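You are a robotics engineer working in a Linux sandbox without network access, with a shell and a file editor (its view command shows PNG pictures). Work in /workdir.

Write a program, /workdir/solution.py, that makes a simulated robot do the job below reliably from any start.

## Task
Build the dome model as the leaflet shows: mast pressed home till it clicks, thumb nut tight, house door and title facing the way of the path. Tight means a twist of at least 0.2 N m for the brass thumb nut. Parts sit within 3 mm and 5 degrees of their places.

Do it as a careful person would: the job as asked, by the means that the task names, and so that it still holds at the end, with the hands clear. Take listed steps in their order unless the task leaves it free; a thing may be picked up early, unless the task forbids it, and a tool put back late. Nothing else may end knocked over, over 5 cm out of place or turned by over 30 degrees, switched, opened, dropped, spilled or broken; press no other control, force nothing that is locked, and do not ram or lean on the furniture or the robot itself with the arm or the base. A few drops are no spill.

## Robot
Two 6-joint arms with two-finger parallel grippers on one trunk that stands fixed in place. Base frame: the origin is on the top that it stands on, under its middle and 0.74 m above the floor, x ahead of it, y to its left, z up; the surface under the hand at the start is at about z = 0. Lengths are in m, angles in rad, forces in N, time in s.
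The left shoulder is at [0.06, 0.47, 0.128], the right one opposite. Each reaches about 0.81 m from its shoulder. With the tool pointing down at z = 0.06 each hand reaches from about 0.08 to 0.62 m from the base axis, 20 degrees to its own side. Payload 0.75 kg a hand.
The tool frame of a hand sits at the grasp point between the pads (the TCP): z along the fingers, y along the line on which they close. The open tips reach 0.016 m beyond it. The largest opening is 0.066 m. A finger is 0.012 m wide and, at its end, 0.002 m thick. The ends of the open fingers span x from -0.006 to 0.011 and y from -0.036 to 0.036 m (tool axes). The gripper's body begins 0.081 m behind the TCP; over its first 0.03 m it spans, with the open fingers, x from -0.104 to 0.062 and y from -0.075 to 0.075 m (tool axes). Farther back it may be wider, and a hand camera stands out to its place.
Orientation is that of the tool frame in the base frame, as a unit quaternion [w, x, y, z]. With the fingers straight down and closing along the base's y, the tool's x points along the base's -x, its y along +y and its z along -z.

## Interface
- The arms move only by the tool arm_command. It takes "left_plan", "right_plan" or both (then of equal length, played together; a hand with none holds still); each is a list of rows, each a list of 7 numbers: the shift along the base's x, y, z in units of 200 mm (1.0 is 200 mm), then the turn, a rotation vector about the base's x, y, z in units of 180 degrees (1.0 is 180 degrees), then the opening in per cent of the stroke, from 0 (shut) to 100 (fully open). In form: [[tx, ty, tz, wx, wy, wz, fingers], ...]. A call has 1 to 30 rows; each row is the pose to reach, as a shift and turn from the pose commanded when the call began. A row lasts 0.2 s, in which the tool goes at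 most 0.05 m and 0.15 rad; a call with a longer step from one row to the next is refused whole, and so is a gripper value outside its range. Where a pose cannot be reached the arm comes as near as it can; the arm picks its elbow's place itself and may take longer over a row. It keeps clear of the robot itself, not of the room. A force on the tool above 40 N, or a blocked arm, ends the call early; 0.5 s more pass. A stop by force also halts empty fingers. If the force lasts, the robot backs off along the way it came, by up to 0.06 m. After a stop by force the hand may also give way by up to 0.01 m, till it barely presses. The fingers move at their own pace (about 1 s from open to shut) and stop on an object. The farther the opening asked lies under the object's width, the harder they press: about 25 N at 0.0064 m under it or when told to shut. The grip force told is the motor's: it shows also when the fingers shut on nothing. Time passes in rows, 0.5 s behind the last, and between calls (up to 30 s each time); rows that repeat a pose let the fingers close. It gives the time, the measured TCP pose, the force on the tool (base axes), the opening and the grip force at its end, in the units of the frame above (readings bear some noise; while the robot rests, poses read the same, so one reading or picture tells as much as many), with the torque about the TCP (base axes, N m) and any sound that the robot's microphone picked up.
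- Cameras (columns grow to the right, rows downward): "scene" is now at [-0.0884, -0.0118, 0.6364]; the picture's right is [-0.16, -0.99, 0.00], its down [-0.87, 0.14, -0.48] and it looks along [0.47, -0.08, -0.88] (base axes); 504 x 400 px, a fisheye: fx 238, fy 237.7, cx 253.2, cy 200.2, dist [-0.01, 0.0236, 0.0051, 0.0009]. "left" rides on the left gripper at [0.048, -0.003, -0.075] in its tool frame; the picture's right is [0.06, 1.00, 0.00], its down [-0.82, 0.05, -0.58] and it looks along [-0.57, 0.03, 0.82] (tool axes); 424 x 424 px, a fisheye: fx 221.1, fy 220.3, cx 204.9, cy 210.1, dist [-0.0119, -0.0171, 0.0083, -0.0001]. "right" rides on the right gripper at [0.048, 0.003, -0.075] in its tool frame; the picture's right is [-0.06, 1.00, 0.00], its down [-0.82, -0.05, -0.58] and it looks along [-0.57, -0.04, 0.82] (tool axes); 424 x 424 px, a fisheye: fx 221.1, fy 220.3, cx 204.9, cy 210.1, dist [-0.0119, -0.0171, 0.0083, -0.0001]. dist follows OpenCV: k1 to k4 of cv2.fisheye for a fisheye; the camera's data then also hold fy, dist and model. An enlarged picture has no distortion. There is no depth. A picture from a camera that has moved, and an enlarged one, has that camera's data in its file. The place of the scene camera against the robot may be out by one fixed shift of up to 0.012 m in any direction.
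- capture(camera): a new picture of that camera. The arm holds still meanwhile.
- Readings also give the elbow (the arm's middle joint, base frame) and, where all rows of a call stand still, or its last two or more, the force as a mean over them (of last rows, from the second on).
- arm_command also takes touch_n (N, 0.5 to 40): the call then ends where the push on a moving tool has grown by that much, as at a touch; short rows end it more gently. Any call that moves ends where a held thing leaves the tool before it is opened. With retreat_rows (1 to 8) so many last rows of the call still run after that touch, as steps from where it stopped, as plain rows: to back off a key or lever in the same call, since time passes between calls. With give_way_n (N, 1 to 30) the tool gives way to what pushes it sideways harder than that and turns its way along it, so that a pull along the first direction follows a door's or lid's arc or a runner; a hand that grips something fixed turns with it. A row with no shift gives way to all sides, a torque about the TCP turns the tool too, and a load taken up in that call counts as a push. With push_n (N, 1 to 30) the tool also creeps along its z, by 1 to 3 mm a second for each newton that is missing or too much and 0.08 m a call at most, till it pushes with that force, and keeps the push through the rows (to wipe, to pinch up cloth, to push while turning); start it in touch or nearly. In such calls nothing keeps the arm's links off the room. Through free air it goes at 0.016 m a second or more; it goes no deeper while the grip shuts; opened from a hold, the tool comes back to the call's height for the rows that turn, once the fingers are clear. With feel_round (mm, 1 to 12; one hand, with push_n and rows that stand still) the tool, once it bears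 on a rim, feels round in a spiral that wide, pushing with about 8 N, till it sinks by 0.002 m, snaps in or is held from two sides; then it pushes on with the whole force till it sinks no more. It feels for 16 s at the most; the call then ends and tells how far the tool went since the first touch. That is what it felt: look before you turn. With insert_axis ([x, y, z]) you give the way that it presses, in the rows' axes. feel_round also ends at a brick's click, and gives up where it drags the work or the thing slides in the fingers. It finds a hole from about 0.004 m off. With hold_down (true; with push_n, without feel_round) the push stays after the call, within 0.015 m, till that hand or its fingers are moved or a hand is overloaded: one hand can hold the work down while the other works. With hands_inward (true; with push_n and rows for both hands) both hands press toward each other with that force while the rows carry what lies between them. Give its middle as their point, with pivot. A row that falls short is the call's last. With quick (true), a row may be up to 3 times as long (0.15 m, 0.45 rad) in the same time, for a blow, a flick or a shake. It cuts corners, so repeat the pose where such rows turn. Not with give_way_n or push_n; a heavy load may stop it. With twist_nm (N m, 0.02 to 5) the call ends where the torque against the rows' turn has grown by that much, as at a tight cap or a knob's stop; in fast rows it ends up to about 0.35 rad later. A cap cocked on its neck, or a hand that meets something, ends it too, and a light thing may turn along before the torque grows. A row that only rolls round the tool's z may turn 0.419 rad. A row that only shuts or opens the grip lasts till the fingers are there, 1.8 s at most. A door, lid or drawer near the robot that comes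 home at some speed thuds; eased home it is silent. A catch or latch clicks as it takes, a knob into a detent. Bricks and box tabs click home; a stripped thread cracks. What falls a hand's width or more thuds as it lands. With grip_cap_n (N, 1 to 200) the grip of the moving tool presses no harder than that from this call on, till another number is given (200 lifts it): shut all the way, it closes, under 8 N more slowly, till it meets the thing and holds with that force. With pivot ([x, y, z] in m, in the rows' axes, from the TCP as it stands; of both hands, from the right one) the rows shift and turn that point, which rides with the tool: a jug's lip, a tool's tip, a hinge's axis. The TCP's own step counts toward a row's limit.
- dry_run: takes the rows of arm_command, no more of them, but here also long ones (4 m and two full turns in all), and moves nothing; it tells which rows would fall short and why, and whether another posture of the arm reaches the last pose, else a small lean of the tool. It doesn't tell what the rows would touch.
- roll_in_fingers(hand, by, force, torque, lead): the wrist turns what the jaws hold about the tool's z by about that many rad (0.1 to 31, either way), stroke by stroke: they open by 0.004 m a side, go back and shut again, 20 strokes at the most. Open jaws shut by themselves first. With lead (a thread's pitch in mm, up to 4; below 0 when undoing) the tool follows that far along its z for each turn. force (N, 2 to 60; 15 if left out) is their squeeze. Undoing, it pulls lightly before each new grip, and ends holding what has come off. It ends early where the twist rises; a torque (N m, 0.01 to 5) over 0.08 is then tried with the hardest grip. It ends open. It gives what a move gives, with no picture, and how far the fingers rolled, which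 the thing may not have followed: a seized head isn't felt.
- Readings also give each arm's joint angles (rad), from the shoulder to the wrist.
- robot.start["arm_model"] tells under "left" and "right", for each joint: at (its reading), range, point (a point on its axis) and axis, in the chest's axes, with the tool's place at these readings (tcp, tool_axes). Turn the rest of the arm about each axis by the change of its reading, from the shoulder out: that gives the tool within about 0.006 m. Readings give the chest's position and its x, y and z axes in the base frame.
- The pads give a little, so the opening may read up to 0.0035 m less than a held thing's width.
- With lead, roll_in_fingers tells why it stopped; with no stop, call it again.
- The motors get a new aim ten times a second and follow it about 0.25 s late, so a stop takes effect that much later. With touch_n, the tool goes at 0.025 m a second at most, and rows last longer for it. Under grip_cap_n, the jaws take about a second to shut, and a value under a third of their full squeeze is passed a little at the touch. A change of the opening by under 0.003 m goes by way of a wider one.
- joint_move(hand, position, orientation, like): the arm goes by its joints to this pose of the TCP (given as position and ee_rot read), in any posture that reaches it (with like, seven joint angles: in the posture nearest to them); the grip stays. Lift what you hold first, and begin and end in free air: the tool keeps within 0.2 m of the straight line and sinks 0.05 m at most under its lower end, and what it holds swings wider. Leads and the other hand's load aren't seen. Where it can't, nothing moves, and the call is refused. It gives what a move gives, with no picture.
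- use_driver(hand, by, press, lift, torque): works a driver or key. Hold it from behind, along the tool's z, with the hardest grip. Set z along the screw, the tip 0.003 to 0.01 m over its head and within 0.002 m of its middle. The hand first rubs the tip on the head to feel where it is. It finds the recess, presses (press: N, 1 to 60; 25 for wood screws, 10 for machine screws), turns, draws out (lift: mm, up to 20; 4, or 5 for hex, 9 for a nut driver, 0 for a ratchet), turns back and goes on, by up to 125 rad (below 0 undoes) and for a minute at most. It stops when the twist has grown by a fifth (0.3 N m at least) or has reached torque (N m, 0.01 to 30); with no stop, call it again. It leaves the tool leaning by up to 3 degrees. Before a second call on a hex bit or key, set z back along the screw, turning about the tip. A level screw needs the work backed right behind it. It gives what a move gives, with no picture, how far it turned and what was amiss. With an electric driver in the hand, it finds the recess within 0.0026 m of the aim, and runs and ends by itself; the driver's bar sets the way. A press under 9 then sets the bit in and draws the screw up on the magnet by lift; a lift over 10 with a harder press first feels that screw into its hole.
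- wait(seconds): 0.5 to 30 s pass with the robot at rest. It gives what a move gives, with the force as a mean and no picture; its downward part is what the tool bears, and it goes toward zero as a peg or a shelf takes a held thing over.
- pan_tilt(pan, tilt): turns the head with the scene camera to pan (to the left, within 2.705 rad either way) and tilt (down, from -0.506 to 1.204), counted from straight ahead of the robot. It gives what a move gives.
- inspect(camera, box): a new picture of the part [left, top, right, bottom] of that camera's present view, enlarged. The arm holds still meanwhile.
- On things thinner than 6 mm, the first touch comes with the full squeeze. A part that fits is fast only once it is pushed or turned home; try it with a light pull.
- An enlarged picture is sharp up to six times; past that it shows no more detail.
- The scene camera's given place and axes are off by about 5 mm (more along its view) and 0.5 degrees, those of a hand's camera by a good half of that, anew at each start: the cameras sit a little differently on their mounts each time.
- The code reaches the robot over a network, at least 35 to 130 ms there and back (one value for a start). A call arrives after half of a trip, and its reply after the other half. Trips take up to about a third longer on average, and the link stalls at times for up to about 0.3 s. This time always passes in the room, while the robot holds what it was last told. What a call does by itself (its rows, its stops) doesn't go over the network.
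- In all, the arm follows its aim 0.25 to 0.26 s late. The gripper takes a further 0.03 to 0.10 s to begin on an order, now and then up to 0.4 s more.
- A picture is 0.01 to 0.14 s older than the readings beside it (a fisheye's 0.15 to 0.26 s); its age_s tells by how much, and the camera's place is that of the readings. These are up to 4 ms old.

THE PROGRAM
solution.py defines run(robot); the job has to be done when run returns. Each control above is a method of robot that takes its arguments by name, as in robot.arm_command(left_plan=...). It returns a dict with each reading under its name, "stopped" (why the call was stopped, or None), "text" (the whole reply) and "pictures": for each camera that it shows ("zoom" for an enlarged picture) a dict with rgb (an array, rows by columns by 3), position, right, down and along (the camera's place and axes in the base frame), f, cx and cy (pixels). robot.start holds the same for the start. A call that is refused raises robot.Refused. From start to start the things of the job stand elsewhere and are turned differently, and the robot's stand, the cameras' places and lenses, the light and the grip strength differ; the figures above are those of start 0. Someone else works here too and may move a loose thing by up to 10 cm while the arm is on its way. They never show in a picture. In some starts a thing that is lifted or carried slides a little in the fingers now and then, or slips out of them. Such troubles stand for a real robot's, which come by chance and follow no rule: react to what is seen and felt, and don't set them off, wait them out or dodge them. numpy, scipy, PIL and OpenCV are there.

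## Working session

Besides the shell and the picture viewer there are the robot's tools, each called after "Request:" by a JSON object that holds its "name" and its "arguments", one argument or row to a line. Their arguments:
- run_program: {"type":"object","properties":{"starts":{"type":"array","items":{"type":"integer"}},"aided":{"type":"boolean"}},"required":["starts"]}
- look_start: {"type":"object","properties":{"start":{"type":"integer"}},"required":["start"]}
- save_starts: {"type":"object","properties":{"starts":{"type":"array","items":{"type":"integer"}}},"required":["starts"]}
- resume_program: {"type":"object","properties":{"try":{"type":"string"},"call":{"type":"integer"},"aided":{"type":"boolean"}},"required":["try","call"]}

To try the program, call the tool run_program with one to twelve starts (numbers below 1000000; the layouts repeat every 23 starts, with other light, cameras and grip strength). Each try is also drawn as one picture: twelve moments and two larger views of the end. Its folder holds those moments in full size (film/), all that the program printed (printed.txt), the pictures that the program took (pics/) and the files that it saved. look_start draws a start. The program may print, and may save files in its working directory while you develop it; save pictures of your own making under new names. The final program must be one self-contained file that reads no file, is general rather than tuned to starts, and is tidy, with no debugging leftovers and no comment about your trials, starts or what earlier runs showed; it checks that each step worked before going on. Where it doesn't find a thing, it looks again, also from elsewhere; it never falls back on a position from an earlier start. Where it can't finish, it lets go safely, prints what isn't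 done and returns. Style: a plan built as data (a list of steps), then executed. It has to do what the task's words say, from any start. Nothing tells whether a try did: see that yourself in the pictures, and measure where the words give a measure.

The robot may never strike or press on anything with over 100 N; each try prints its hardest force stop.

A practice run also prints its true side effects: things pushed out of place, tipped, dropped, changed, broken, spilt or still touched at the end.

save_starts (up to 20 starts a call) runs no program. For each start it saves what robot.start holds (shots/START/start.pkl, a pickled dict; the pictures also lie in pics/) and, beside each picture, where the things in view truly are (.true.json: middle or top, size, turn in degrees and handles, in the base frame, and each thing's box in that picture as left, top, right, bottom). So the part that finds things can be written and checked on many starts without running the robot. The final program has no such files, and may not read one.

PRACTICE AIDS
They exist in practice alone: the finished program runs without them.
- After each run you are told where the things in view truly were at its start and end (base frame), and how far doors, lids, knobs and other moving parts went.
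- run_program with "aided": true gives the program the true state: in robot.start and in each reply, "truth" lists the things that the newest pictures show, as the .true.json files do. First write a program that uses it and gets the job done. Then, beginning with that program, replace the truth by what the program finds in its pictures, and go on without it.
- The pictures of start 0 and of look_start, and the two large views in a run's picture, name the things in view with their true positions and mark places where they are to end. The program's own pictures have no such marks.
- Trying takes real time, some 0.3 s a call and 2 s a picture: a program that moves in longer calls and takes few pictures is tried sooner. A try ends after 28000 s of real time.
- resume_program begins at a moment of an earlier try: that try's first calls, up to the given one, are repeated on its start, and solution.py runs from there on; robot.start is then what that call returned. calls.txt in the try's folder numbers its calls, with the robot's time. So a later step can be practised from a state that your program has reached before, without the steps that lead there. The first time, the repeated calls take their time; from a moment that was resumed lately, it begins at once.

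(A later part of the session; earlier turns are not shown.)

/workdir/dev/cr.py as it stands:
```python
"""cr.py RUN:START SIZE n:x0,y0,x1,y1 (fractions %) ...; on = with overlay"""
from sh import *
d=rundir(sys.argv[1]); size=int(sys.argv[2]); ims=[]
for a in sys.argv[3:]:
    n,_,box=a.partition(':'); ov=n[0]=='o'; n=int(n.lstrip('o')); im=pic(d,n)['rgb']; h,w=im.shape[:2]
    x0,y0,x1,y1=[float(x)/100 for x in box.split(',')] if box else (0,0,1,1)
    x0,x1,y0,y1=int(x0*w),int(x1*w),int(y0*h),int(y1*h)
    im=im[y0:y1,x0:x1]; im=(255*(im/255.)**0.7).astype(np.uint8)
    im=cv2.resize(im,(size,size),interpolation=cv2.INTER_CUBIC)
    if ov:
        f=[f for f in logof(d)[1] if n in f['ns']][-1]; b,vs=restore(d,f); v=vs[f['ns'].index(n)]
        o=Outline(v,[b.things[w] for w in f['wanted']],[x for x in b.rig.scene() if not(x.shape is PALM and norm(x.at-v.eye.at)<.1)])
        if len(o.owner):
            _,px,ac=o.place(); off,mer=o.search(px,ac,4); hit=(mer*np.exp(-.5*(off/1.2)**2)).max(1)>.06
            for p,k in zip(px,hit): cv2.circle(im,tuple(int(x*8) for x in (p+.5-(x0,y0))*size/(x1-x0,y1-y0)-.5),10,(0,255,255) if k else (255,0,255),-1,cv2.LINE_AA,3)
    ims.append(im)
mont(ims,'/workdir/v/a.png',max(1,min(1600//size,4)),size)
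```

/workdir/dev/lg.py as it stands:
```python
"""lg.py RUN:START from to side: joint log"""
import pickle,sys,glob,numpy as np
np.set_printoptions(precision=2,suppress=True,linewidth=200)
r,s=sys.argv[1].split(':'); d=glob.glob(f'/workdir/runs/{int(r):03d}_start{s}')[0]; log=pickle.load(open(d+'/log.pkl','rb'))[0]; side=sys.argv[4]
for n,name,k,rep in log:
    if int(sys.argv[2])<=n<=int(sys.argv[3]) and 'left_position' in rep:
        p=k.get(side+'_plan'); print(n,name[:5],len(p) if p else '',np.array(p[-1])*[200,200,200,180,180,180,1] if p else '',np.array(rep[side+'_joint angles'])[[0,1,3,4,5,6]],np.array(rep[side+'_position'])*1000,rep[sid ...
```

View /workdir/v/a.png

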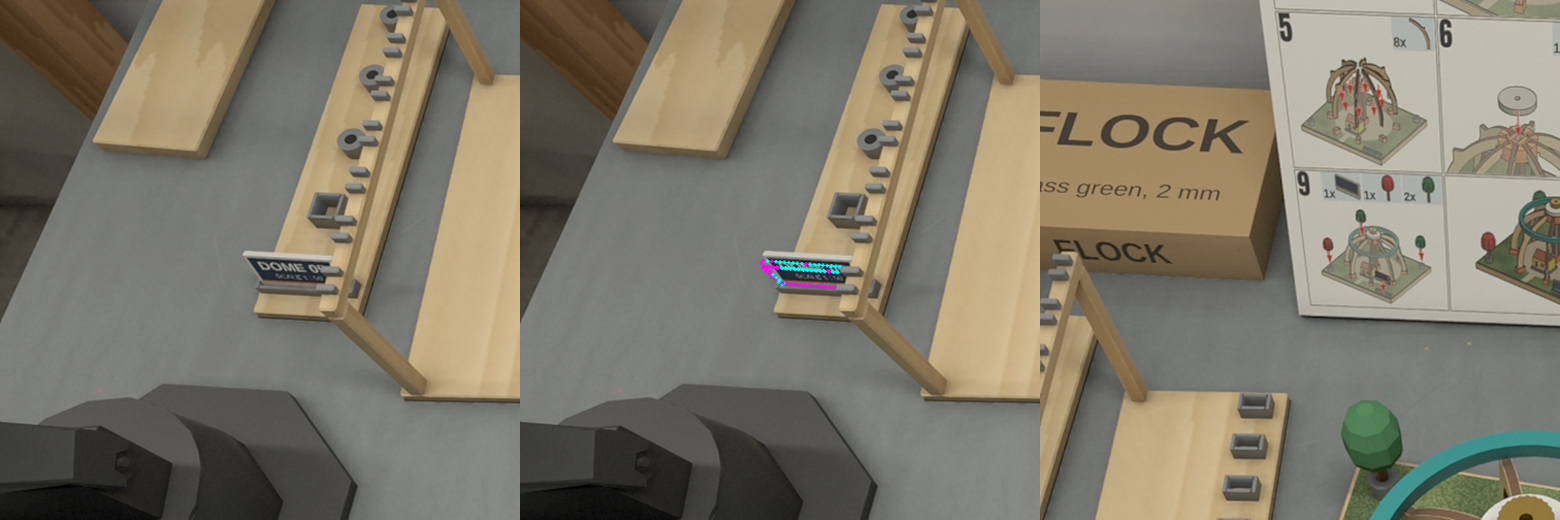

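```bash
cd /workdir && cat src/35_find.py src/30_fit.py
```

```text
# ---------------------------------------------------------------- searching pictures by colour

TABLE_GRID = np.stack(np.meshgrid(np.arange(-0.06, 0.74, 0.0025), np.arange(-0.66, 0.66, 0.0025), indexing="ij"), -1)
SHADES = {PAINT["brass"]: (-0.45, 0.5), PAINT["knurl"]: (-0.8, 0.3), PAINT["walnut"]: (-0.8, 0.0), PAINT["white"]: (-0.2, 0.15)}


def on_table(z):
    return np.dstack([TABLE_GRID, np.full(TABLE_GRID.shape[:2], z)])


def white_balance(view):
    """The factors that give the table, the commonest thing in view, its known colour."""
    pixels = view.pixels(on_table(0.0)[30:230:3, 30:-30:3])
    colours = view.colours(pixels)[view.inside(pixels)]
    tones = tone(colours)
    centre = np.median(tones, axis=0)
    for width in (0.3, 0.15, 0.1):
        near = np.linalg.norm((tones - centre) * (0.3, 1, 1), axis=1) < width
        centre = np.median(tones[near], axis=0)
    return np.array(PAINT["table"]) / np.median(colours[near], axis=0)


def likeness(tones, paint):
    """How well these tones agree with a paint, lit or in shade: 0 to 1."""
    own = tone(np.array(paint, float))
    off = tones - own
    off[..., 0] -= np.clip(off[..., 0], *SHADES.get(tuple(paint), (-0.3, 0.15)))
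    hue = unit(own[1:])
    off[..., 1:] -= 0.6 * (off[..., 1:] @ hue)[..., None] * hue * min(1.0, norm(own[1:]) / 0.4)
    return np.exp(-0.5 * ((off / (0.16, *[0.06 + 0.06 * norm(own[1:])] * 2)) ** 2).sum(-1))


def exposure(whole, close):
    """How much brighter the whole view shows what is in an enlarged picture from the same camera."""
    pixels = np.stack(np.meshgrid(*(np.linspace(0.1, 0.9, 20) * size for size in close.size)), -1)
    return np.median((whole.colours(whole.project(close.rays(pixels))) + 1) / (close.colours(pixels) + 1))


def steps_in(tones):
    """The steps in tone along the rows and columns of a picture, weak ones made nearly as large as strong ones."""
    steps = np.dstack(np.gradient(tones, axis=(0, 1)))
    return (steps / (np.linalg.norm(steps, axis=2, keepdims=True) + 0.06)).astype(np.float32)


class Search:
    """Looks for a thing, with what stands in it, in one view; covers are triangles that hide it."""

    def __init__(self, view, balance, group, covers):
        self.view, self.balance, self.kind = view, balance, group[0].kind
        self.tris = np.concatenate([apply(inv(group[0].world) @ member.world, member.shape.tris) for member in group])
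        self.paints = np.concatenate([member.shape.paints for member in group])
        covers = apply(inv(view.eye.world), covers)
        self.covered = np.zeros(view.size[::-1], np.uint8)
        for corners in view.project(covers[(unit(covers)[..., 2] > 0.4).all(1)]):
            cv2.fillConvexPoly(self.covered, np.round(corners).astype(np.int32), 1)

    def _sample(self, pixels):
        """The tones at these pixels, and whether each is open to view."""
        column, row = np.moveaxis(np.clip(np.round(pixels), 0, self.view.size - 1).astype(int), -1, 0)
        return tone(self.view.colours(pixels) * self.balance), self.view.inside(pixels, 0) & (self.covered[row, column] == 0)

    def _points_in(self, key, count=50):
        tris, rng = self.tris[(self.paints == PAINT[key]).all(1)], np.random.default_rng(0)
        areas = np.linalg.norm(np.cross(tris[:, 1] - tris[:, 0], tris[:, 2] - tris[:, 0]), axis=1)
        return (rng.dirichlet((1, 1, 1), count)[:, None] @ rng.choice(tris, count, p=areas / areas.sum()))[:, 0]

    def spots(self, count):
        """Places where the thing's key colours show as its shape would put them, best first."""
        kind, size = self.kind, max(1, int(self.kind.radius / 0.06))
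        pitch, points = 0.0025 * size, {key: self._points_in(key) for key in kind.keys}

        @functools.cache
        def level(key, centimetres):
            tones, clear = self._sample(self.view.pixels(on_table(centimetres / 100 + 0.004)[::size, ::size]))
            return (likeness(tones, PAINT[key]) * clear).astype(np.float32)

        def share(key, T):
            cells = np.round(apply(T, points[key]) / (pitch, pitch, 0.01)).astype(int)
            return sum(np.roll(level(key, z), (-x, -y), (0, 1)) for x, y, z in cells) / len(cells)

        poses = [turn_z(yaw) @ rest for rest in kind.lies for yaw in kind.yaws(rest, 30 / size)]
        heat = functools.reduce(np.maximum, (sum(np.sqrt(share(key, T)) for key in kind.keys) ** 2 for T in poses))
        width = max(0.4 * kind.radius, 0.01) / pitch
        heat -= 0.8 * cv2.GaussianBlur(heat, (0, 0), 2 * width)
        peaks = (heat == cv2.dilate(heat, np.ones((2 * int(width) + 1,) * 2))) & (heat > 0.01)
        places = on_table(apply(kind.rests[0], kind.middle)[2])[::size, ::size]
        return places[peaks][np.argsort(-heat[peaks])[:count]]

    def guesses(self, spot, level, cells=64, slide=16):
        """For each way of resting on the level near the spot: poses with how well they match, best first."""
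        view, kind = self.view, self.kind
        to_eye, pixel = inv(view.eye.world), view.pixels(spot)
        pitch = 2.3 * kind.radius / norm(apply(to_eye, spot)) * view.focal[0] / cells
        steps = (np.arange(cells + 2 * slide) - (cells + 2 * slide - 1) / 2) * pitch
        grid = pixel + np.stack(np.meshgrid(steps, steps), -1)
        rays = view.rays(grid[slide:-slide, slide:-slide]).reshape(-1, 3)
        tones, clear = self._sample(grid)
        paints, painted = np.unique(self.paints, axis=0, return_inverse=True)
        likes = [np.where(clear, likeness(tones, paint), 0.25).astype(np.float32) for paint in paints]
        seen = steps_in(tones) * clear[..., None]
        for rest in kind.lies:
            height, found = level + apply(rest, kind.middle)[2], []
            for yaw in kind.yaws(rest, 6 if kind.radius > 0.1 else 12):
                T = shift(*view.on_level(pixel, height)[:2], level) @ turn_z(yaw) @ rest
                index = first_hits(apply(to_eye @ T, self.tris), rays)[1].reshape(cells, cells)
                drawn = steps_in(tone(np.vstack([self.paints, PAINT["table"]]))[index])
                score = sum(cv2.matchTemplate(seen[..., i], drawn[..., i], cv2.TM_CCORR) for i in range(6))
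                score *= 0.7 / ((drawn ** 2).sum() + 1)
                masks = [((painted.ravel()[index] == i) & (index >= 0)).astype(np.float32) for i in range(len(likes))]
                weights = np.array([mask.sum() for mask in masks]) ** 0.8 + 1e-6
                for like, mask, weight in zip(likes, masks, 0.5 * weights / weights.sum()):
                    score += float(weight) * cv2.matchTemplate(like, mask / max(mask.sum(), 1), cv2.TM_CCORR)
                _, best, _, place = cv2.minMaxLoc(score)
                T[:3, 3] += view.on_level(pixel + (np.array(place) - slide) * pitch, height) - view.on_level(pixel, height)
                found.append((best, T))
            yield sorted(found, key=FIRST, reverse=True)


# ---------------------------------------------------------------- fitting shapes to pictures

class Body:
    """A rigid thing with a pose in the frame of its parent (none: the world, whose z = 0 is the table)."""

    def __init__(self, name, shape=None, T=None, parent=None):
        self.name, self.shape, self.parent = name, shape, parent
        self.T = np.eye(4) if T is None else T

    @property
    def world(self):
        return self.T if self.parent is None else self.parent.world @ self.T

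    @property
    def at(self):
        return self.world[:3, 3]

    def chain(self):
        return [self] + (self.parent.chain() if self.parent else [])

    def attach(self, parent, world=None):
        world = self.world if world is None else world
        self.parent, self.T = parent, inv(parent.world) @ world if parent else world


class View:
    """A picture with its lens; eye is the body that stands for the camera."""

    def __init__(self, picture, eye):
        self.rgb, self.eye = np.ascontiguousarray(picture["rgb"]), eye
        self.focal = np.array([picture["f"], picture.get("fy", picture["f"])], float)
        self.centre = np.array([picture["cx"], picture["cy"]], float)
        self.dist = picture.get("dist")
        self.size = np.array(self.rgb.shape[1::-1])
        self.smooth = cv2.GaussianBlur(self.rgb.astype(np.float32), (0, 0), 0.7)

    def _bend(self, angle):
        return 1 + sum(k * angle ** (2 * i + 2) for i, k in enumerate(self.dist))

    def project(self, points):
        """Pixels of points that are given in the camera's axes."""
        if self.dist is None:
            return points[..., :2] / np.maximum(points[..., 2:], 1e-4) * self.focal + self.centre
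        off = np.maximum(np.linalg.norm(points[..., :2], axis=-1, keepdims=True), 1e-9)
        angle = np.minimum(np.arctan2(off, points[..., 2:]), 1.4)
        return points[..., :2] / off * angle * self._bend(angle) * self.focal + self.centre

    def rays(self, pixels):
        flat = (np.asarray(pixels, float) - self.centre) / self.focal
        if self.dist is None:
            return unit(np.concatenate([flat, np.ones_like(flat[..., :1])], -1))
        angle = off = np.linalg.norm(flat, axis=-1, keepdims=True)
        for _ in range(6):
            angle = off / self._bend(np.minimum(angle, 1.4))
        return np.concatenate([unit(flat) * np.sin(angle), np.cos(angle)], -1)

    def pixels(self, points):
        return self.project(apply(inv(self.eye.world), points))

    def on_level(self, pixels, z):
        """Where the rays of these pixels meet the level z of the world."""
        T = self.eye.world
        rays = self.rays(pixels) @ T[:3, :3].T
        return T[:3, 3] + rays * (z - T[2, 3]) / np.minimum(rays[..., 2:], -1e-3)

    def inside(self, pixels, margin=3):
        ok = ((pixels > margin) & (pixels < self.size - 1 - margin)).all(-1)
        return ok & (np.linalg.norm((pixels - self.centre) / self.focal, axis=-1) < (1.0 if self.dist is not None else 1.7))

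    def colours(self, pixels):
        grid = np.asarray(pixels, np.float32).reshape(len(pixels), -1, 2)
        taken = cv2.remap(self.smooth, grid, None, cv2.INTER_LINEAR, borderMode=cv2.BORDER_REPLICATE)
        return taken.reshape(*np.shape(pixels)[:-1], 3)


def first_hits(tris, rays):
    """For each ray from the origin, the distance to the nearest triangle and its index (-1: none)."""
    sides = np.cross(np.roll(tris, -1, 1), np.roll(tris, -2, 1))
    volume = (tris[:, 0] * sides[:, 0]).sum(1)
    usable = (np.abs(volume) > 1e-16) & (tris[..., 2] > 0).any(1)
    sides /= np.where(usable, volume, 1)[:, None, None]
    flat = tris[..., :2] / np.maximum(tris[..., 2:], 1e-6)
    low, high = flat.min(1), flat.max(1)
    spots = rays[:, :2] / np.maximum(rays[:, 2:], 1e-6)
    nearness, index = np.zeros(len(rays)), np.full(len(rays), -1)
    splits = max(1, int(np.sqrt(len(rays) / 120)))
    for strip in np.array_split(np.argsort(spots[:, 0]), splits):
        for tile in np.array_split(strip[np.argsort(spots[strip, 1])], splits):
            near = np.flatnonzero(usable & (high >= spots[tile].min(0)).all(1) & (low <= spots[tile].max(0)).all(1))
            if len(near):
                a, b, c = (sides[near, i] @ rays[tile].T for i in range(3))
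                hit = (a + b + c) * ((a >= 0) & (b >= 0) & (c >= 0))
                nearness[tile] = hit.max(0)
                index[tile] = np.where(nearness[tile] > 0, near[hit.argmax(0)], -1)
    return 1 / np.maximum(nearness, 1e-3), index


def tone(rgb):
    """Log brightness and two log colour ratios: steps in these do not depend on exposure or colour cast."""
    r, g, b = np.moveaxis(np.log(np.maximum(rgb, 0) + 10.0), -1, 0)
    return np.stack([(r + g + b) / 3, r - g, (r + g) / 2 - b], -1)


class Outline:
    """Points on the edges of some bodies that a view should show, with the steps in tone that each may have."""

    def __init__(self, view, bodies, scene, most=450):
        self.view, self.bodies = view, bodies
        to_eye = inv(view.eye.world)
        found = [self._candidates(body, to_eye @ body.world, most) for body in bodies]
        self.owner = np.concatenate([np.full(len(f[0]), i) for i, f in enumerate(found)])
        self.local, self.along, self.edge = (np.concatenate(x) for x in zip(*found))
        if not len(self.owner):
            return
        scene = [body for body in dict.fromkeys([*bodies, *scene]) if body is not view.eye.parent]
        tris = np.concatenate([apply(to_eye @ body.world, body.shape.tris) for body in scene])
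        paints = np.concatenate([body.shape.paints for body in scene])
        normals = unit(np.cross(tris[:, 1] - tris[:, 0], tris[:, 2] - tris[:, 0]))
        normals *= -np.sign((normals * tris[:, 0]).sum(1, keepdims=True))
        lit = paints * (0.48 + 0.52 * np.clip(normals @ to_eye[:3, 2], -0.3, 1))[:, None]
        metal = (paints[:, None] == METALS).all(2).any(1, keepdims=True)
        glints = GLINTS * any(tuple(body.shape.paints[0]) in METALS for body in bodies)
        tones = np.stack([tone(np.vstack([np.where(metal, shine, lit), PAINT["table"]])) for shine in (lit, *glints)], 1)
        points, pixels, across = self.place()
        rays = np.concatenate([unit(points), view.rays(pixels - 1.5 * across), view.rays(pixels + 1.5 * across)])
        depth, index = (x.reshape(3, -1) for x in first_hits(tris, rays))
        self.step = tones[index[2]] - tones[index[1]]
        same = (np.abs(self.step[:, 0]).sum(1) < 0.01) & (np.abs((normals[index[1]] * normals[index[2]]).sum(1)) > 0.9)
        finger = (paints[index[1:]] == PAINT["black"]).all(-1) & (index[1:] >= 0)
        own = np.array([(body.shape.paints[0] == PAINT["black"]).all() for body in bodies])[self.owner]
        keep = (depth[0] > np.linalg.norm(points, axis=1) - 0.6 * MM) & ~same & (own | ~finger.any(0))
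        for name in ("owner", "local", "along", "edge", "step"):
            setattr(self, name, getattr(self, name)[keep])

    def _candidates(self, body, T, most):
        shape, view = body.shape, self.view
        ends, wings = apply(T, shape.ends), apply(T, shape.wings)
        side = np.einsum("ej,ewj->ew", np.cross(ends[:, 0], ends[:, 1]), wings)
        drawn = np.flatnonzero((shape.sharp | (side[:, 0] * side[:, 1] > 0)) & (ends[..., 2] > 0.01).any(1))
        lengths = np.arccos(np.clip((unit(ends[drawn, 0]) * unit(ends[drawn, 1])).sum(1), -1, 1)) * view.focal[0]
        marks = np.cumsum(lengths)
        spots = np.arange(1.5, marks[-1] if len(marks) else 0, 3.0)
        which = np.searchsorted(marks, spots)
        part, edge = 1 - (marks[which] - spots) / lengths[which], drawn[which]
        along = shape.ends[edge, 1] - shape.ends[edge, 0]
        local = shape.ends[edge, 0] + part[:, None] * along
        points = apply(T, local)
        seen = np.flatnonzero(view.inside(view.project(points)) & (points[:, 2] > 0.02))
        seen = seen[::len(seen) // (2 * most) + 1]
        return local[seen], unit(along[seen]), np.c_[edge, part][seen]

    def place(self):
        """The points in the camera's axes, their pixels, and the picture's direction across each edge."""
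        to_eye = inv(self.view.eye.world)
        T = np.array([to_eye @ body.world for body in self.bodies])[self.owner]
        points = np.einsum("nij,nj->ni", T[:, :3, :3], self.local) + T[:, :3, 3]
        pixels = self.view.project(points)
        along = unit(self.view.project(points + 1e-5 * np.einsum("nij,nj->ni", T[:, :3, :3], self.along)) - pixels)
        return points, pixels, along[:, ::-1] * (-1, 1)

    def search(self, pixels, across, reach, choices=4):
        """The likeliest edges in the picture across each point: their offsets in pixels and their merits."""
        steps = np.arange(-reach - 3, reach + 4)
        lines = pixels[:, None] + steps[:, None] * across[:, None]
        beside = across[:, None, ::-1] * (1, -1)
        colours = sum(self.view.colours(lines + k * beside) for k in (-1.2, 0, 1.2)) / 3
        slope = np.linalg.norm(colours[:, 3:-1] - colours[:, 1:-3], axis=2)
        before, here, after = slope[:, :-2], slope[:, 1:-1], slope[:, 2:]
        tones = tone(colours)
        seen, merit = (tones[:, 5:-1] + tones[:, 6:] - tones[:, 1:-5] - tones[:, :-6]) / 2, 0
        for step in self.step.swapaxes(0, 1)[:, :, None]:
            loose = 0.3 * np.linalg.norm(step[..., 1:], axis=2, keepdims=True) + 0.2 * np.abs(seen[..., :1])
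            slack = np.concatenate([0.35 + 0.4 * np.abs(step[..., :1]) + 0 * loose, 0.12 + loose, 0.15 + loose], 2)
            merit = np.maximum(merit, np.exp(-0.5 * (((seen - 0.9 * step) / slack) ** 2).sum(2)))
        merit *= np.clip((np.linalg.norm(seen, axis=2) - 0.06) / 0.15, 0, 1) * np.clip((here - 3) / 8, 0, 1)
        merit *= (here >= before) & (here > after) & self.view.inside(lines[:, 3:-3], 1)
        offsets = steps[3:-3] + np.clip(0.5 * (before - after) / np.minimum(before - 2 * here + after, -1e-6), -0.5, 0.5)
        best = np.argsort(-merit, axis=1)[:, :choices]
        return np.take_along_axis(offsets, best, 1), np.take_along_axis(merit, best, 1)

    def slopes(self, points, pixels, across, free):
        """How far each point moves across its edge, in pixels, for small moves of the free bodies."""
        eye = self.view.eye.world
        push = np.stack([((self.view.project(points + 1e-6 * e) - pixels) * across).sum(1) for e in np.eye(3)], 1)
        push, places = push @ eye[:3, :3].T / 1e-6, apply(eye, points)
        columns = []
        for body in free:
            sign = np.array([body in b.chain() for b in self.bodies], float)[self.owner] - (body in self.view.eye.chain())
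            T = body.world
            columns.append(sign[:, None] * np.c_[push @ T[:3, :3], np.cross(places - T[:3, 3], push) @ T[:3, :3]])
        return np.concatenate(columns, 1)


class Fit:
    """Moves the free bodies until the edges of the wanted ones lie on those in the pictures.

    free gives the covariance of each body's present pose, in its own axes; scene lists what else may hide an edge.
    """

    def __init__(self, views, wanted, free, scene=(), reaches=(24, 8, 4), tries=6):
        self.free, self.rng = list(free), np.random.default_rng(0)
        self.scale = block_diag(*(np.linalg.cholesky(free[body]) for body in self.free))
        first = [body.T.copy() for body in self.free]
        for stage, reach in enumerate(reaches):
            if stage < 2:
                self.outlines = [o for o in (Outline(v, wanted, scene) for v in views) if len(o.owner)]
            if not self.outlines:
                self.hit, self.owner, self.cov, self.score = np.zeros(0), np.zeros(0), self.scale @ self.scale.T, 0.0
                break
            moved = np.concatenate([six_of(inv(T) @ body.T) for T, body in zip(first, self.free)])
            change = self.scale @ self._solve(reach, np.linalg.solve(self.scale, moved), tries if stage == 0 else 1)
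            for body, six in zip(self.free, change.reshape(-1, 6)):
                body.T = body.T @ nudge(six)
        self.wanted = list(wanted)

    def _solve(self, reach, moved, tries):
        rows = []
        for outline in self.outlines:
            points, pixels, across = outline.place()
            rows.append((outline.slopes(points, pixels, across, self.free) @ self.scale,
                         *outline.search(pixels, across, reach), outline.owner))
        J, offsets, merits, self.owner = (np.concatenate(x) for x in zip(*rows))
        best = None
        for attempt in range(tries):
            x = np.zeros(len(moved))
            widths = np.geomspace(max(reach * 0.5, 1.0), 0.7, 9 if reach > 5 else 4)
            if attempt:
                x = self.rng.normal(size=len(x))
                x *= min(1.0, 0.45 * reach / max(np.sqrt(np.mean((J @ x) ** 2)), 1e-9))
                widths = np.geomspace(max(reach * 0.25, 1.0), 0.7, 9)
            for width in widths:
                weights = merits * np.exp(-0.5 * ((offsets - (J @ x)[:, None]) / width) ** 2)
                weights /= weights.sum(1, keepdims=True) + 0.06
                trust = 0.15 / (width ** 2 + 0.5)
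                info = trust * (J.T * weights.sum(1)) @ J + np.eye(len(x))
                x = np.linalg.solve(info, trust * J.T @ (weights * offsets).sum(1) - moved)
            near = (merits * np.exp(-0.5 * ((offsets - (J @ x)[:, None]) / 1.2) ** 2)).max(1)
            score = np.log1p(near / 0.1).sum() - 2 * ((x + moved) ** 2).sum()
            if best is None or score > best[0]:
                best = score, x, info, near
        self.score, x, info, near = best
        self.hit = near > 0.06
        self.cov = self.scale @ np.linalg.solve(info, self.scale.T)
        return x

    def support(self, body):
        """The share of the body's visible edges that the pictures bear out."""
        hits = self.hit[self.owner == self.wanted.index(body)]
        return float(hits.sum() / (len(hits) + 8))

    def doubt(self, body):
        """The covariance that is left of a free body's pose."""
        i = 6 * self.free.index(body)
        return self.cov[i:i + 6, i:i + 6]
```

```bash
cd /workdir && cat src/20_shapes.py src/10_geometry.py dev/sh.py
```

```text
# ---------------------------------------------------------------- shapes (all sizes in mm)

PAINT = {
    "table": (118, 121, 119), "lawn": (98, 122, 66), "sand": (196, 183, 150), "pine": (228, 186, 125),
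    "orange": (236, 126, 58), "grey": (122, 122, 124), "ply": (205, 155, 92), "burnt": (128, 88, 62),
    "walnut": (132, 78, 50), "steel": (235, 235, 232), "white": (225, 224, 212), "brass": (100, 75, 28),
    "teal": (50, 122, 117), "yellow": (190, 160, 40), "roof": (180, 96, 70), "dark": (34, 34, 36),
    "navy": (50, 54, 84), "green": (66, 130, 68), "red": (190, 62, 48), "black": (30, 29, 27),
    "knurl": (150, 112, 40),
}
METALS, GLINTS = (PAINT["brass"], PAINT["knurl"]), ((240, 205, 120), (255, 252, 225))


class Shape:
    """A surface of flat convex faces, each a pair of corner points and paint."""

    def __init__(self, faces):
        tris, paints, found = [], [], {}
        for corners, paint in faces:
            corners = np.asarray(corners, float) * MM
            normal = unit(np.cross(corners, np.roll(corners, -1, 0)).sum(0))
            for i in range(1, len(corners) - 1):
                tris.append(corners[[0, i, i + 1]])
                paints.append(PAINT[paint])
            for a, b in zip(corners, np.roll(corners, -1, 0)):
                key = frozenset((tuple(np.round(a, 7)), tuple(np.round(b, 7))))
                if len(key) == 2:
                    found.setdefault(key, (a, b, []))[2].append((corners.mean(0), normal, paint))
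        self.tris, self.paints = np.array(tris), np.array(paints, float)
        edges = list(found.values())
        self.ends = np.array([(a, b) for a, b, _ in edges])
        self.wings = np.array([(f[0][0], f[-1][0]) for _, _, f in edges])
        self.sharp = np.array([len(f) != 2 or f[0][2] != f[1][2] or abs(f[0][1] @ f[1][1]) < 0.87
                               for _, _, f in edges])
        self.points = np.unique(np.round(self.tris.reshape(-1, 3), 5), axis=0)

    @functools.cache
    def cloud(self, spacing=3 * MM):
        """Points all over the surface, about that far apart."""
        points = []
        for a, b, c in self.tris:
            steps = [np.linspace(0, 1, int(length / spacing * 1.5) + 2) for length in (max(norm(b - a), norm(c - a)), norm(c - b))]
            s, t = (grid.reshape(-1, 1) for grid in np.meshgrid(*steps))
            points.append(a + s * (b - a + t * (c - b)))
        points = np.concatenate([self.points, *points])
        return points[np.unique(np.round(points / spacing), axis=0, return_index=True)[1]]


def rectangle(width, depth, z):
    return np.array([(-1, -1, 0), (1, -1, 0), (1, 1, 0), (-1, 1, 0)]) * (width / 2, depth / 2, 0) + (0, 0, z)


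def circle(radius, z, sides=32):
    a = np.arange(sides) * 2 * np.pi / sides
    return np.c_[radius * np.cos(a), radius * np.sin(a), np.full(sides, z)]


def loft(rings, paint, capped=True):
    """The faces that join a row of rings; paint is one name, or one for each band."""
    paints = [paint] * (len(rings) - 1) if isinstance(paint, str) else paint
    faces = [(rings[0], paints[0]), (rings[-1], paints[-1])] if capped else []
    for low, high, band in zip(rings, rings[1:], paints):
        faces += [([low[i - 1], low[i], high[i], high[i - 1]], band) for i in range(len(low))]
    return faces


def block(width, depth, low, high, paint):
    return loft([rectangle(width, depth, low), rectangle(width, depth, high)], paint)


def tube(outer, inner, low, high, paint, sides=32, bore=None):
    rings = [circle(r, z, sides) for r, z in ((outer, low), (outer, high), (inner, high), (inner, low), (outer, low))]
    return loft(rings, [paint, paint, bore or paint, paint], capped=False)


def slab(width, depth, low, high, bevel, paint):
    """A block whose upper and lower edges are bevelled."""
    sizes = ((bevel, low), (0, low + bevel), (0, high - bevel), (bevel, high))
    return loft([rectangle(width - 2 * e, depth - 2 * e, z) for e, z in sizes], paint)


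def pocket(width, depth, wall, height, flare, lead, paint):
    """Four walls round a rectangular hole whose mouth widens by flare over the depth lead."""
    sizes = ((wall, 0), (wall, height), (flare, height), (0, height - lead), (0, 0))
    return loft([rectangle(width + 2 * e, depth + 2 * e, z) for e, z in sizes], paint, capped=False)


def put(faces, x=0.0, y=0.0, z=0.0, yaw=0.0):
    T = shift(x, y, z) @ turn_z(yaw * DEG)
    return [(apply(T, corners), paint) for corners, paint in faces]
import collections
import contextlib
import functools
import itertools
import operator
import re

import cv2
import numpy as np
from scipy.linalg import block_diag
from scipy.spatial import cKDTree
from scipy.spatial.transform import Rotation

MM = 0.001
DEG = np.pi / 180
X, Y, UP = np.eye(3)
FIRST = operator.itemgetter(0)


# ---------------------------------------------------------------- geometry

def rot(vector):
    return cv2.Rodrigues(np.asarray(vector, float))[0]


def rotvec(R):
    return Rotation.from_matrix(R[:3, :3]).as_rotvec()


def squared_up(axes):
    """The rotation whose columns are nearest to these three axes."""
    u, _, v = np.linalg.svd(np.array(axes, float).T)
    return u @ v


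def cross(a, b):
    return np.array([a[1] * b[2] - a[2] * b[1], a[2] * b[0] - a[0] * b[2], a[0] * b[1] - a[1] * b[0]])


def pose(R=None, t=(0, 0, 0)):
    T = np.eye(4)
    T[:3, 3] = t
    if R is not None:
        T[:3, :3] = R[:3, :3]
    return T


def shift(x=0.0, y=0.0, z=0.0):
    return pose(None, (x, y, z))


def turn_x(angle):
    return pose(rot((angle, 0, 0)))


def turn_y(angle):
    return pose(rot((0, angle, 0)))


def turn_z(angle):
    return pose(rot((0, 0, angle)))


def inv(T):
    return pose(T[:3, :3].T, -T[:3, :3].T @ T[:3, 3])


def apply(T, points):
    return np.asarray(points, float) @ T[:3, :3].T + T[:3, 3]


def nudge(six):
    """The pose of a shift (first three numbers) and a rotation vector (last three)."""
    return pose(rot(six[3:]), six[:3])


def six_of(T):
    return np.r_[T[:3, 3], rotvec(T)]


def norm(v):
    return float(np.linalg.norm(v))


def unit(v):
    v = np.asarray(v, float)
    return v / np.maximum(np.linalg.norm(v, axis=-1, keepdims=True), 1e-12)


def wrap(angle, period=2 * np.pi):
    return (angle + period / 2) % period - period / 2


def heading(v):
    return float(np.arctan2(v[1], v[0]))


def angle_between(a, b):
    return float(np.arctan2(norm(cross(a, b)), np.dot(a, b)))


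def swing(a, b):
    """The smallest rotation that takes direction a to direction b."""
    return rot(unit(cross(a, b)) * angle_between(a, b))


def spread(xy, z, tilt, yaw):
    """The covariance of a pose in its own axes, from standard deviations in mm and degrees."""
    return np.diag([xy * MM, xy * MM, z * MM, tilt * DEG, tilt * DEG, yaw * DEG]) ** 2


def spread_about(T, cov):
    """The covariance of a body's pose in its own axes, from that of a frame which is at T on the body."""
    R = T[:3, :3]
    carry = np.block([[R, np.cross(T[:3, 3], R.T).T], [np.zeros((3, 3)), R]])
    return carry @ cov @ carry.T


def ball(centre, radius):
    return centre + radius * np.vstack([np.eye(3), -np.eye(3)])
"""sh.py RUN[:START] SIZE n n fN ...   n: picture of call n; fN: all views of the fit logged at call N with overlay"""
from kit import *
def rundir(a):
    r,_,s=a.partition(':'); return glob.glob(f'/workdir/runs/{int(r):03d}_start{s or "*"}')[0]
@functools.cache
def logof(d): return pickle.load(open(d+'/log.pkl','rb'))
@functools.cache
def picfiles(d):
    fs=sorted((f for f in glob.glob(d+'/pics/*.png') if int(os.path.basename(f).split('_')[0])),key=lambda f:int(os.path.basename(f).split('_')[0]))
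    ns=[x[0] for x in logof(d)[0] if x[1] in('capture','inspect')]; return dict(zip(ns[::-1],fs[::-1]))
def pic(d,n):
    f=picfiles(d)[n]; p=json.load(open(f[:-4]+'.json')); p['rgb']=np.array(Image.open(f).convert('RGB')); return p
class Fake:
    def __init__(s,st): s.start=st
def restore(d,f):
    b=Builder(Fake(pickle.load(open(d+'/start.pkl','rb'))))
    for n,T in f['poses'].items(): b.things[n].parent=None; b.things[n].T=T; b.things[n].known=True
    for a,(T,gap,err,q) in zip(b.rig.arms,f['hands']):
        a.hand.T=T; a.gap=gap; a.errors=err; a.q=q
        for s,x in a.fingers.items(): x.T=shift(0,s*gap/2)
    return b,[View(pic(d,n),Body('e',None,E)) for n,E in zip(f['ns'],f['eyes'])]
if __name__=='__main__':
    d=rundir(sys.argv[1]); size=int(sys.argv[2]); ims=[]
    for a in sys.argv[3:]:
        if a[0]=='f':
            n,_,k=a[1:].partition('.'); f=[f for f in logof(d)[1] if int(n) in f['ns']][-1]; b,vs=restore(d,f)
            for i,v in enumerate(vs):
                if not k or str(i) in k: ims.append(overlay(v,[b.things[w] for w in f['wanted']],[x for x in b.rig.scene() if not(x.shape is PALM and norm(x.at-v.eye.at)<.1)]))
        else: ims.append(pic(d,int(a))['rgb'])
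    mont(ims,'/workdir/v/a.png',max(1,min(1800//size,4)),size)
```

```bash
cd /workdir && for d in runs/02[2-7]_start*; do r=${d#runs/}; python3 dev/tr.py ${r%%_*}:${r##*start} 2>/dev/null | grep -E "^[0-9]+ title [0-9.]+ .*shut" | sed -E 's/ L[0-9.]+T?//g; s/ C[^ ]+//g' | cut -c1-170 | sed "s/^/$r /"; done; python3 dev/tr.py 27:30 1368 1380 -v | cut -c1-220; python3 dev/lg.py 27:30 1366 1378 left | cut -c1-200;  cd dev; python3 cr.py 27:30 400 1371 1372 1373 1377 1378 1379
```

```text
024_start11 392 title 1.05 l10l10 shut3.0 lower(1.5,z0.2,0.5d) |444 front [100. 130.5] check(1.5,z0.2,179.9d)
024_start11 498 title 2.35 l10l10@50 l10l10 shut3.0 lower(2.1,z-0.9,1.2d) |562 front [164. 198.5] check(3.0,z-0.7,179.3d)
024_start11 568 title 0.17 l10l10 shut3.0 lower(1.3,z5.8,0.7d) F614(0.58) lower(1.6,z6.3,4.4d) F630(0.55) F640(0.54) lower(1.7,z8.6,1.1d) |641 TROUBLE the title does not go in
024_start11 773 title 0.39 l20l20 shut3.0 lower(1.2,z-0.3,0.5d) |825 front [67. 67.] check(1.1,z0.1,0.7d)
026_start1 1591 title 5.06 l30l30@23 r10r10 shut59.0 lower(0.8,z0.4,0.8d) check(1.1,z0.5,0.6d)
026_start1 1642 title 0.67 r10r10 shut2.9 lower(0.6,z-0.5,0.5d) check(0.7,z-0.4,0.7d) |1699 real 2369 cpu 165
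026_start12 1620 title 3.56 l10l10@25 r20r20 shut2.9 lower(1.5,z-0.3,1.8d) check(2.2,z0.1,1.9d)
026_start12 1691 title 3.31 l0l0@11 r20r20 shut2.9 lower(1.4,z-0.2,0.3d) check(1.8,z-0.1,0.6d)
026_start12 1775 title 0.93 r20r20 shut2.9 G20 lower(0.7,z-0.6,0.8d) check(0.5,z-0.5,1.0d) |1831 real 2385 cpu 162
026_start2 1332 title 3.29 l10l10@59 l10l10 shut3.0 lower(4.6,z-0.7,0.6d) check(5.6,z0.3,1.1d)
026_start2 1380 title 0.13 l10l10 shut3.0 lower(0.7,z-0.1,1.0d) check(0.7,z-0.1,0.5d) |1431 real 2112 cpu 142
026_start9 1364 title 1.75 l10l10 shut2.9 lower(1.5,z0.5,0.4d) check(2.0,z0.2,0.9d)
026_start9 1415 title 0.16 l10l10 shut2.9 lower(1.0,z-0.2,1.0d) check(0.8,z-0.2,0.9d) |1466 real 2055 cpu 146
027_start26 1268 title 4.2 l20l20@11 r20r20 shut2.8 lower(2.3,z0.3,0.8d) check(2.5,z0.4,0.7d)
027_start26 1321 title 0.3 r20r20 shut2.8 lower(1.2,z-0.6,0.6d) check(0.9,z-0.2,1.7d) |1374 real 2868 cpu 165
027_start30 1331 title 4.56 l30l30@35 r20r20 shut2.9 lower(2.7,z0.2,1.1d) F1379!(0.18) F1379!(0.24) |1379 TROUBLE the title is not where it was {title 0.85/0.63}
027_start31 2157 title 9.33 l20l20@25 r20r20 |2157 slides [(np.float64(6.6), 'holder', array([40. , -0. , 0.1]), 'left'), (np.float64(6.7), 'holder', array([36.9, -15.3, -0. ]), 'lef
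027_start33 1342 title 3.33 l10l10@98 l10l10 shut3.0 lower(2.2,z-0.9,1.5d) check(2.8,z-0.1,2.1d)
027_start33 1398 title 0.17 l10l10 shut3.0 lower(0.5,z-0.3,1.0d) check(0.7,z-0.1,0.3d) |1451 real 2941 cpu 172
027_start37 1271 title 2.38 l10l10 shut2.7 lower(1.0,z-0.2,0.6d) check(0.6,z0.1,0.8d) |1327 real 2773 cpu 156
027_start39 1502 title 4.19 l10l10@36 r10r10 shut2.9 lower(2.8,z0.3,2.2d) check(3.8,z0.7,2.0d)
027_start39 1563 title 1.05 r10r10 shut2.9 lower(0.9,z-0.6,0.9d) check(0.8,z-0.5,1.3d) |1616 real 3095 cpu 210
027_start45 1325 title 7.77 l20l20@34 r10r10 shut2.8 lower(1.9,z1.5,1.9d) check(2.2,z0.2,2.4d)
027_start45 1376 title 0.33 r10r10 shut2.8 lower(0.8,z-0.4,0.7d) check(0.6,z-0.9,1.0d) |1425 real 2902 cpu 172
== 027_start30
1368 creep 0.3 [0.1 0.8 0. 0.3 0.8 0. ] 1.8 [0.8, -0.5, 3.5]
1369 creep -0.4 [-0.4 2.5 0. -0.4 2.5 0. ] 3.7 [3.2, -2.3, 5.5]
1370 creep -0.4 [-0.7 3. 0. -0.6 3. 0. ] 6.0 [2.2, -1.2, 6.3]
1373 fit [1371, 1372, 1373] title:0.86 board:0.87 rack:0.95 | left hand[-0.1 -0. 0. 0.1 -0.1 0. ] right hand[-0.1 -0. -0.1 0. -0. 0. ] title[-0.2 0.3 0.6 0.6 0.3 -0.1] board[0. 0.1 -0. 0. -0. 0. ]
1373 lowered title -0.4 [2.6 0.7 0.2 1.1]
1379 fit [1377, 1378, 1379] MISSED title:0.18 board:0.90 rack:0.86 | left hand[0.3 0.2 -0.1 0.1 0.3 -0. ] right hand[-0. 0.1 0.2 -0.1 -0. 0.1] title[0.2 1.2 -1.1 -0.2 0.1 -1. ] board[0. -0.5 -0. -0. 0. -0. ]
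1379 fit [1377, 1378, 1379] MISSED title:0.24 board:0.88 rack:0.84 | left hand[0.3 0. -0.1 0.1 0.3 -0. ] right hand[0.1 0.1 -0. -0.1 -0. 0. ] title[0.2 6.1 3.8 1.6 0.4 -0.9] board[-0. -0.4 -0.1 -0. 0. -0. ]
1379 TROUBLE the title is not where it was
1380 leg [-3.5 -1.5 -4.3 0.6 -1. 0. ]

1366 arm_c 1 [ 0.28  0.05 -2.99 -0.    0.    0.    0.  ] [0.72 0.89 0.86 0.43 1.11 2.14] [477.5   1.7  39.3] [-0.4, -0.6, 1.7] 0.0029
1367 arm_c 1 [-0.02  0.26 -2.99 -0.    0.    0.    0.  ] [0.72 0.89 0.87 0.43 1.1  2.13] [477.4   1.7  36.6] [0.6, -0.5, 1.8] 0.0029
1368 arm_c 1 [ 0.03  0.24 -2.99 -0.    0.    0.    0.  ] [0.72 0.89 0.88 0.43 1.09 2.13] [477.2   1.5  34. ] [0.8, -0.5, 3.5] 0.0029
1369 arm_c 1 [ 0.1   0.33 -2.99 -0.    0.    0.    0.  ] [0.72 0.89 0.88 0.44 1.08 2.12] [477.7  -0.   33.2] [3.2, -2.3, 5.5] 0.0029
1370 arm_c 1 [-0.19  0.33 -2.99 -0.    0.    0.    0.  ] [0.72 0.89 0.88 0.44 1.08 2.12] [477.9  -0.4  33.2] [2.2, -1.2, 6.3] 0.0029
1374 arm_c 1 [-0.    0.03  2.99  0.   -0.   -0.    0.  ] [0.72 0.89 0.88 0.44 1.08 2.12] [477.8  -0.4  33.1] [2.6, -2.9, 6.2] 0.0029
1375 arm_c 3 [ 0.    0.    0.    0.    0.    0.   25.61] [0.72 0.89 0.88 0.45 1.08 2.12] [477.8  -0.4  33.2] [-2.5, 2.4, -0.1] 0.0167
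1376 arm_c 12 [-0.47 28.54 62.28 -0.42 -0.43 -0.14 25.61] [0.69 0.77 0.96 0.44 1.15 2.11] [471.3  25.8  75.3] [7.6, -6.7, -1.1] 0.0167
```

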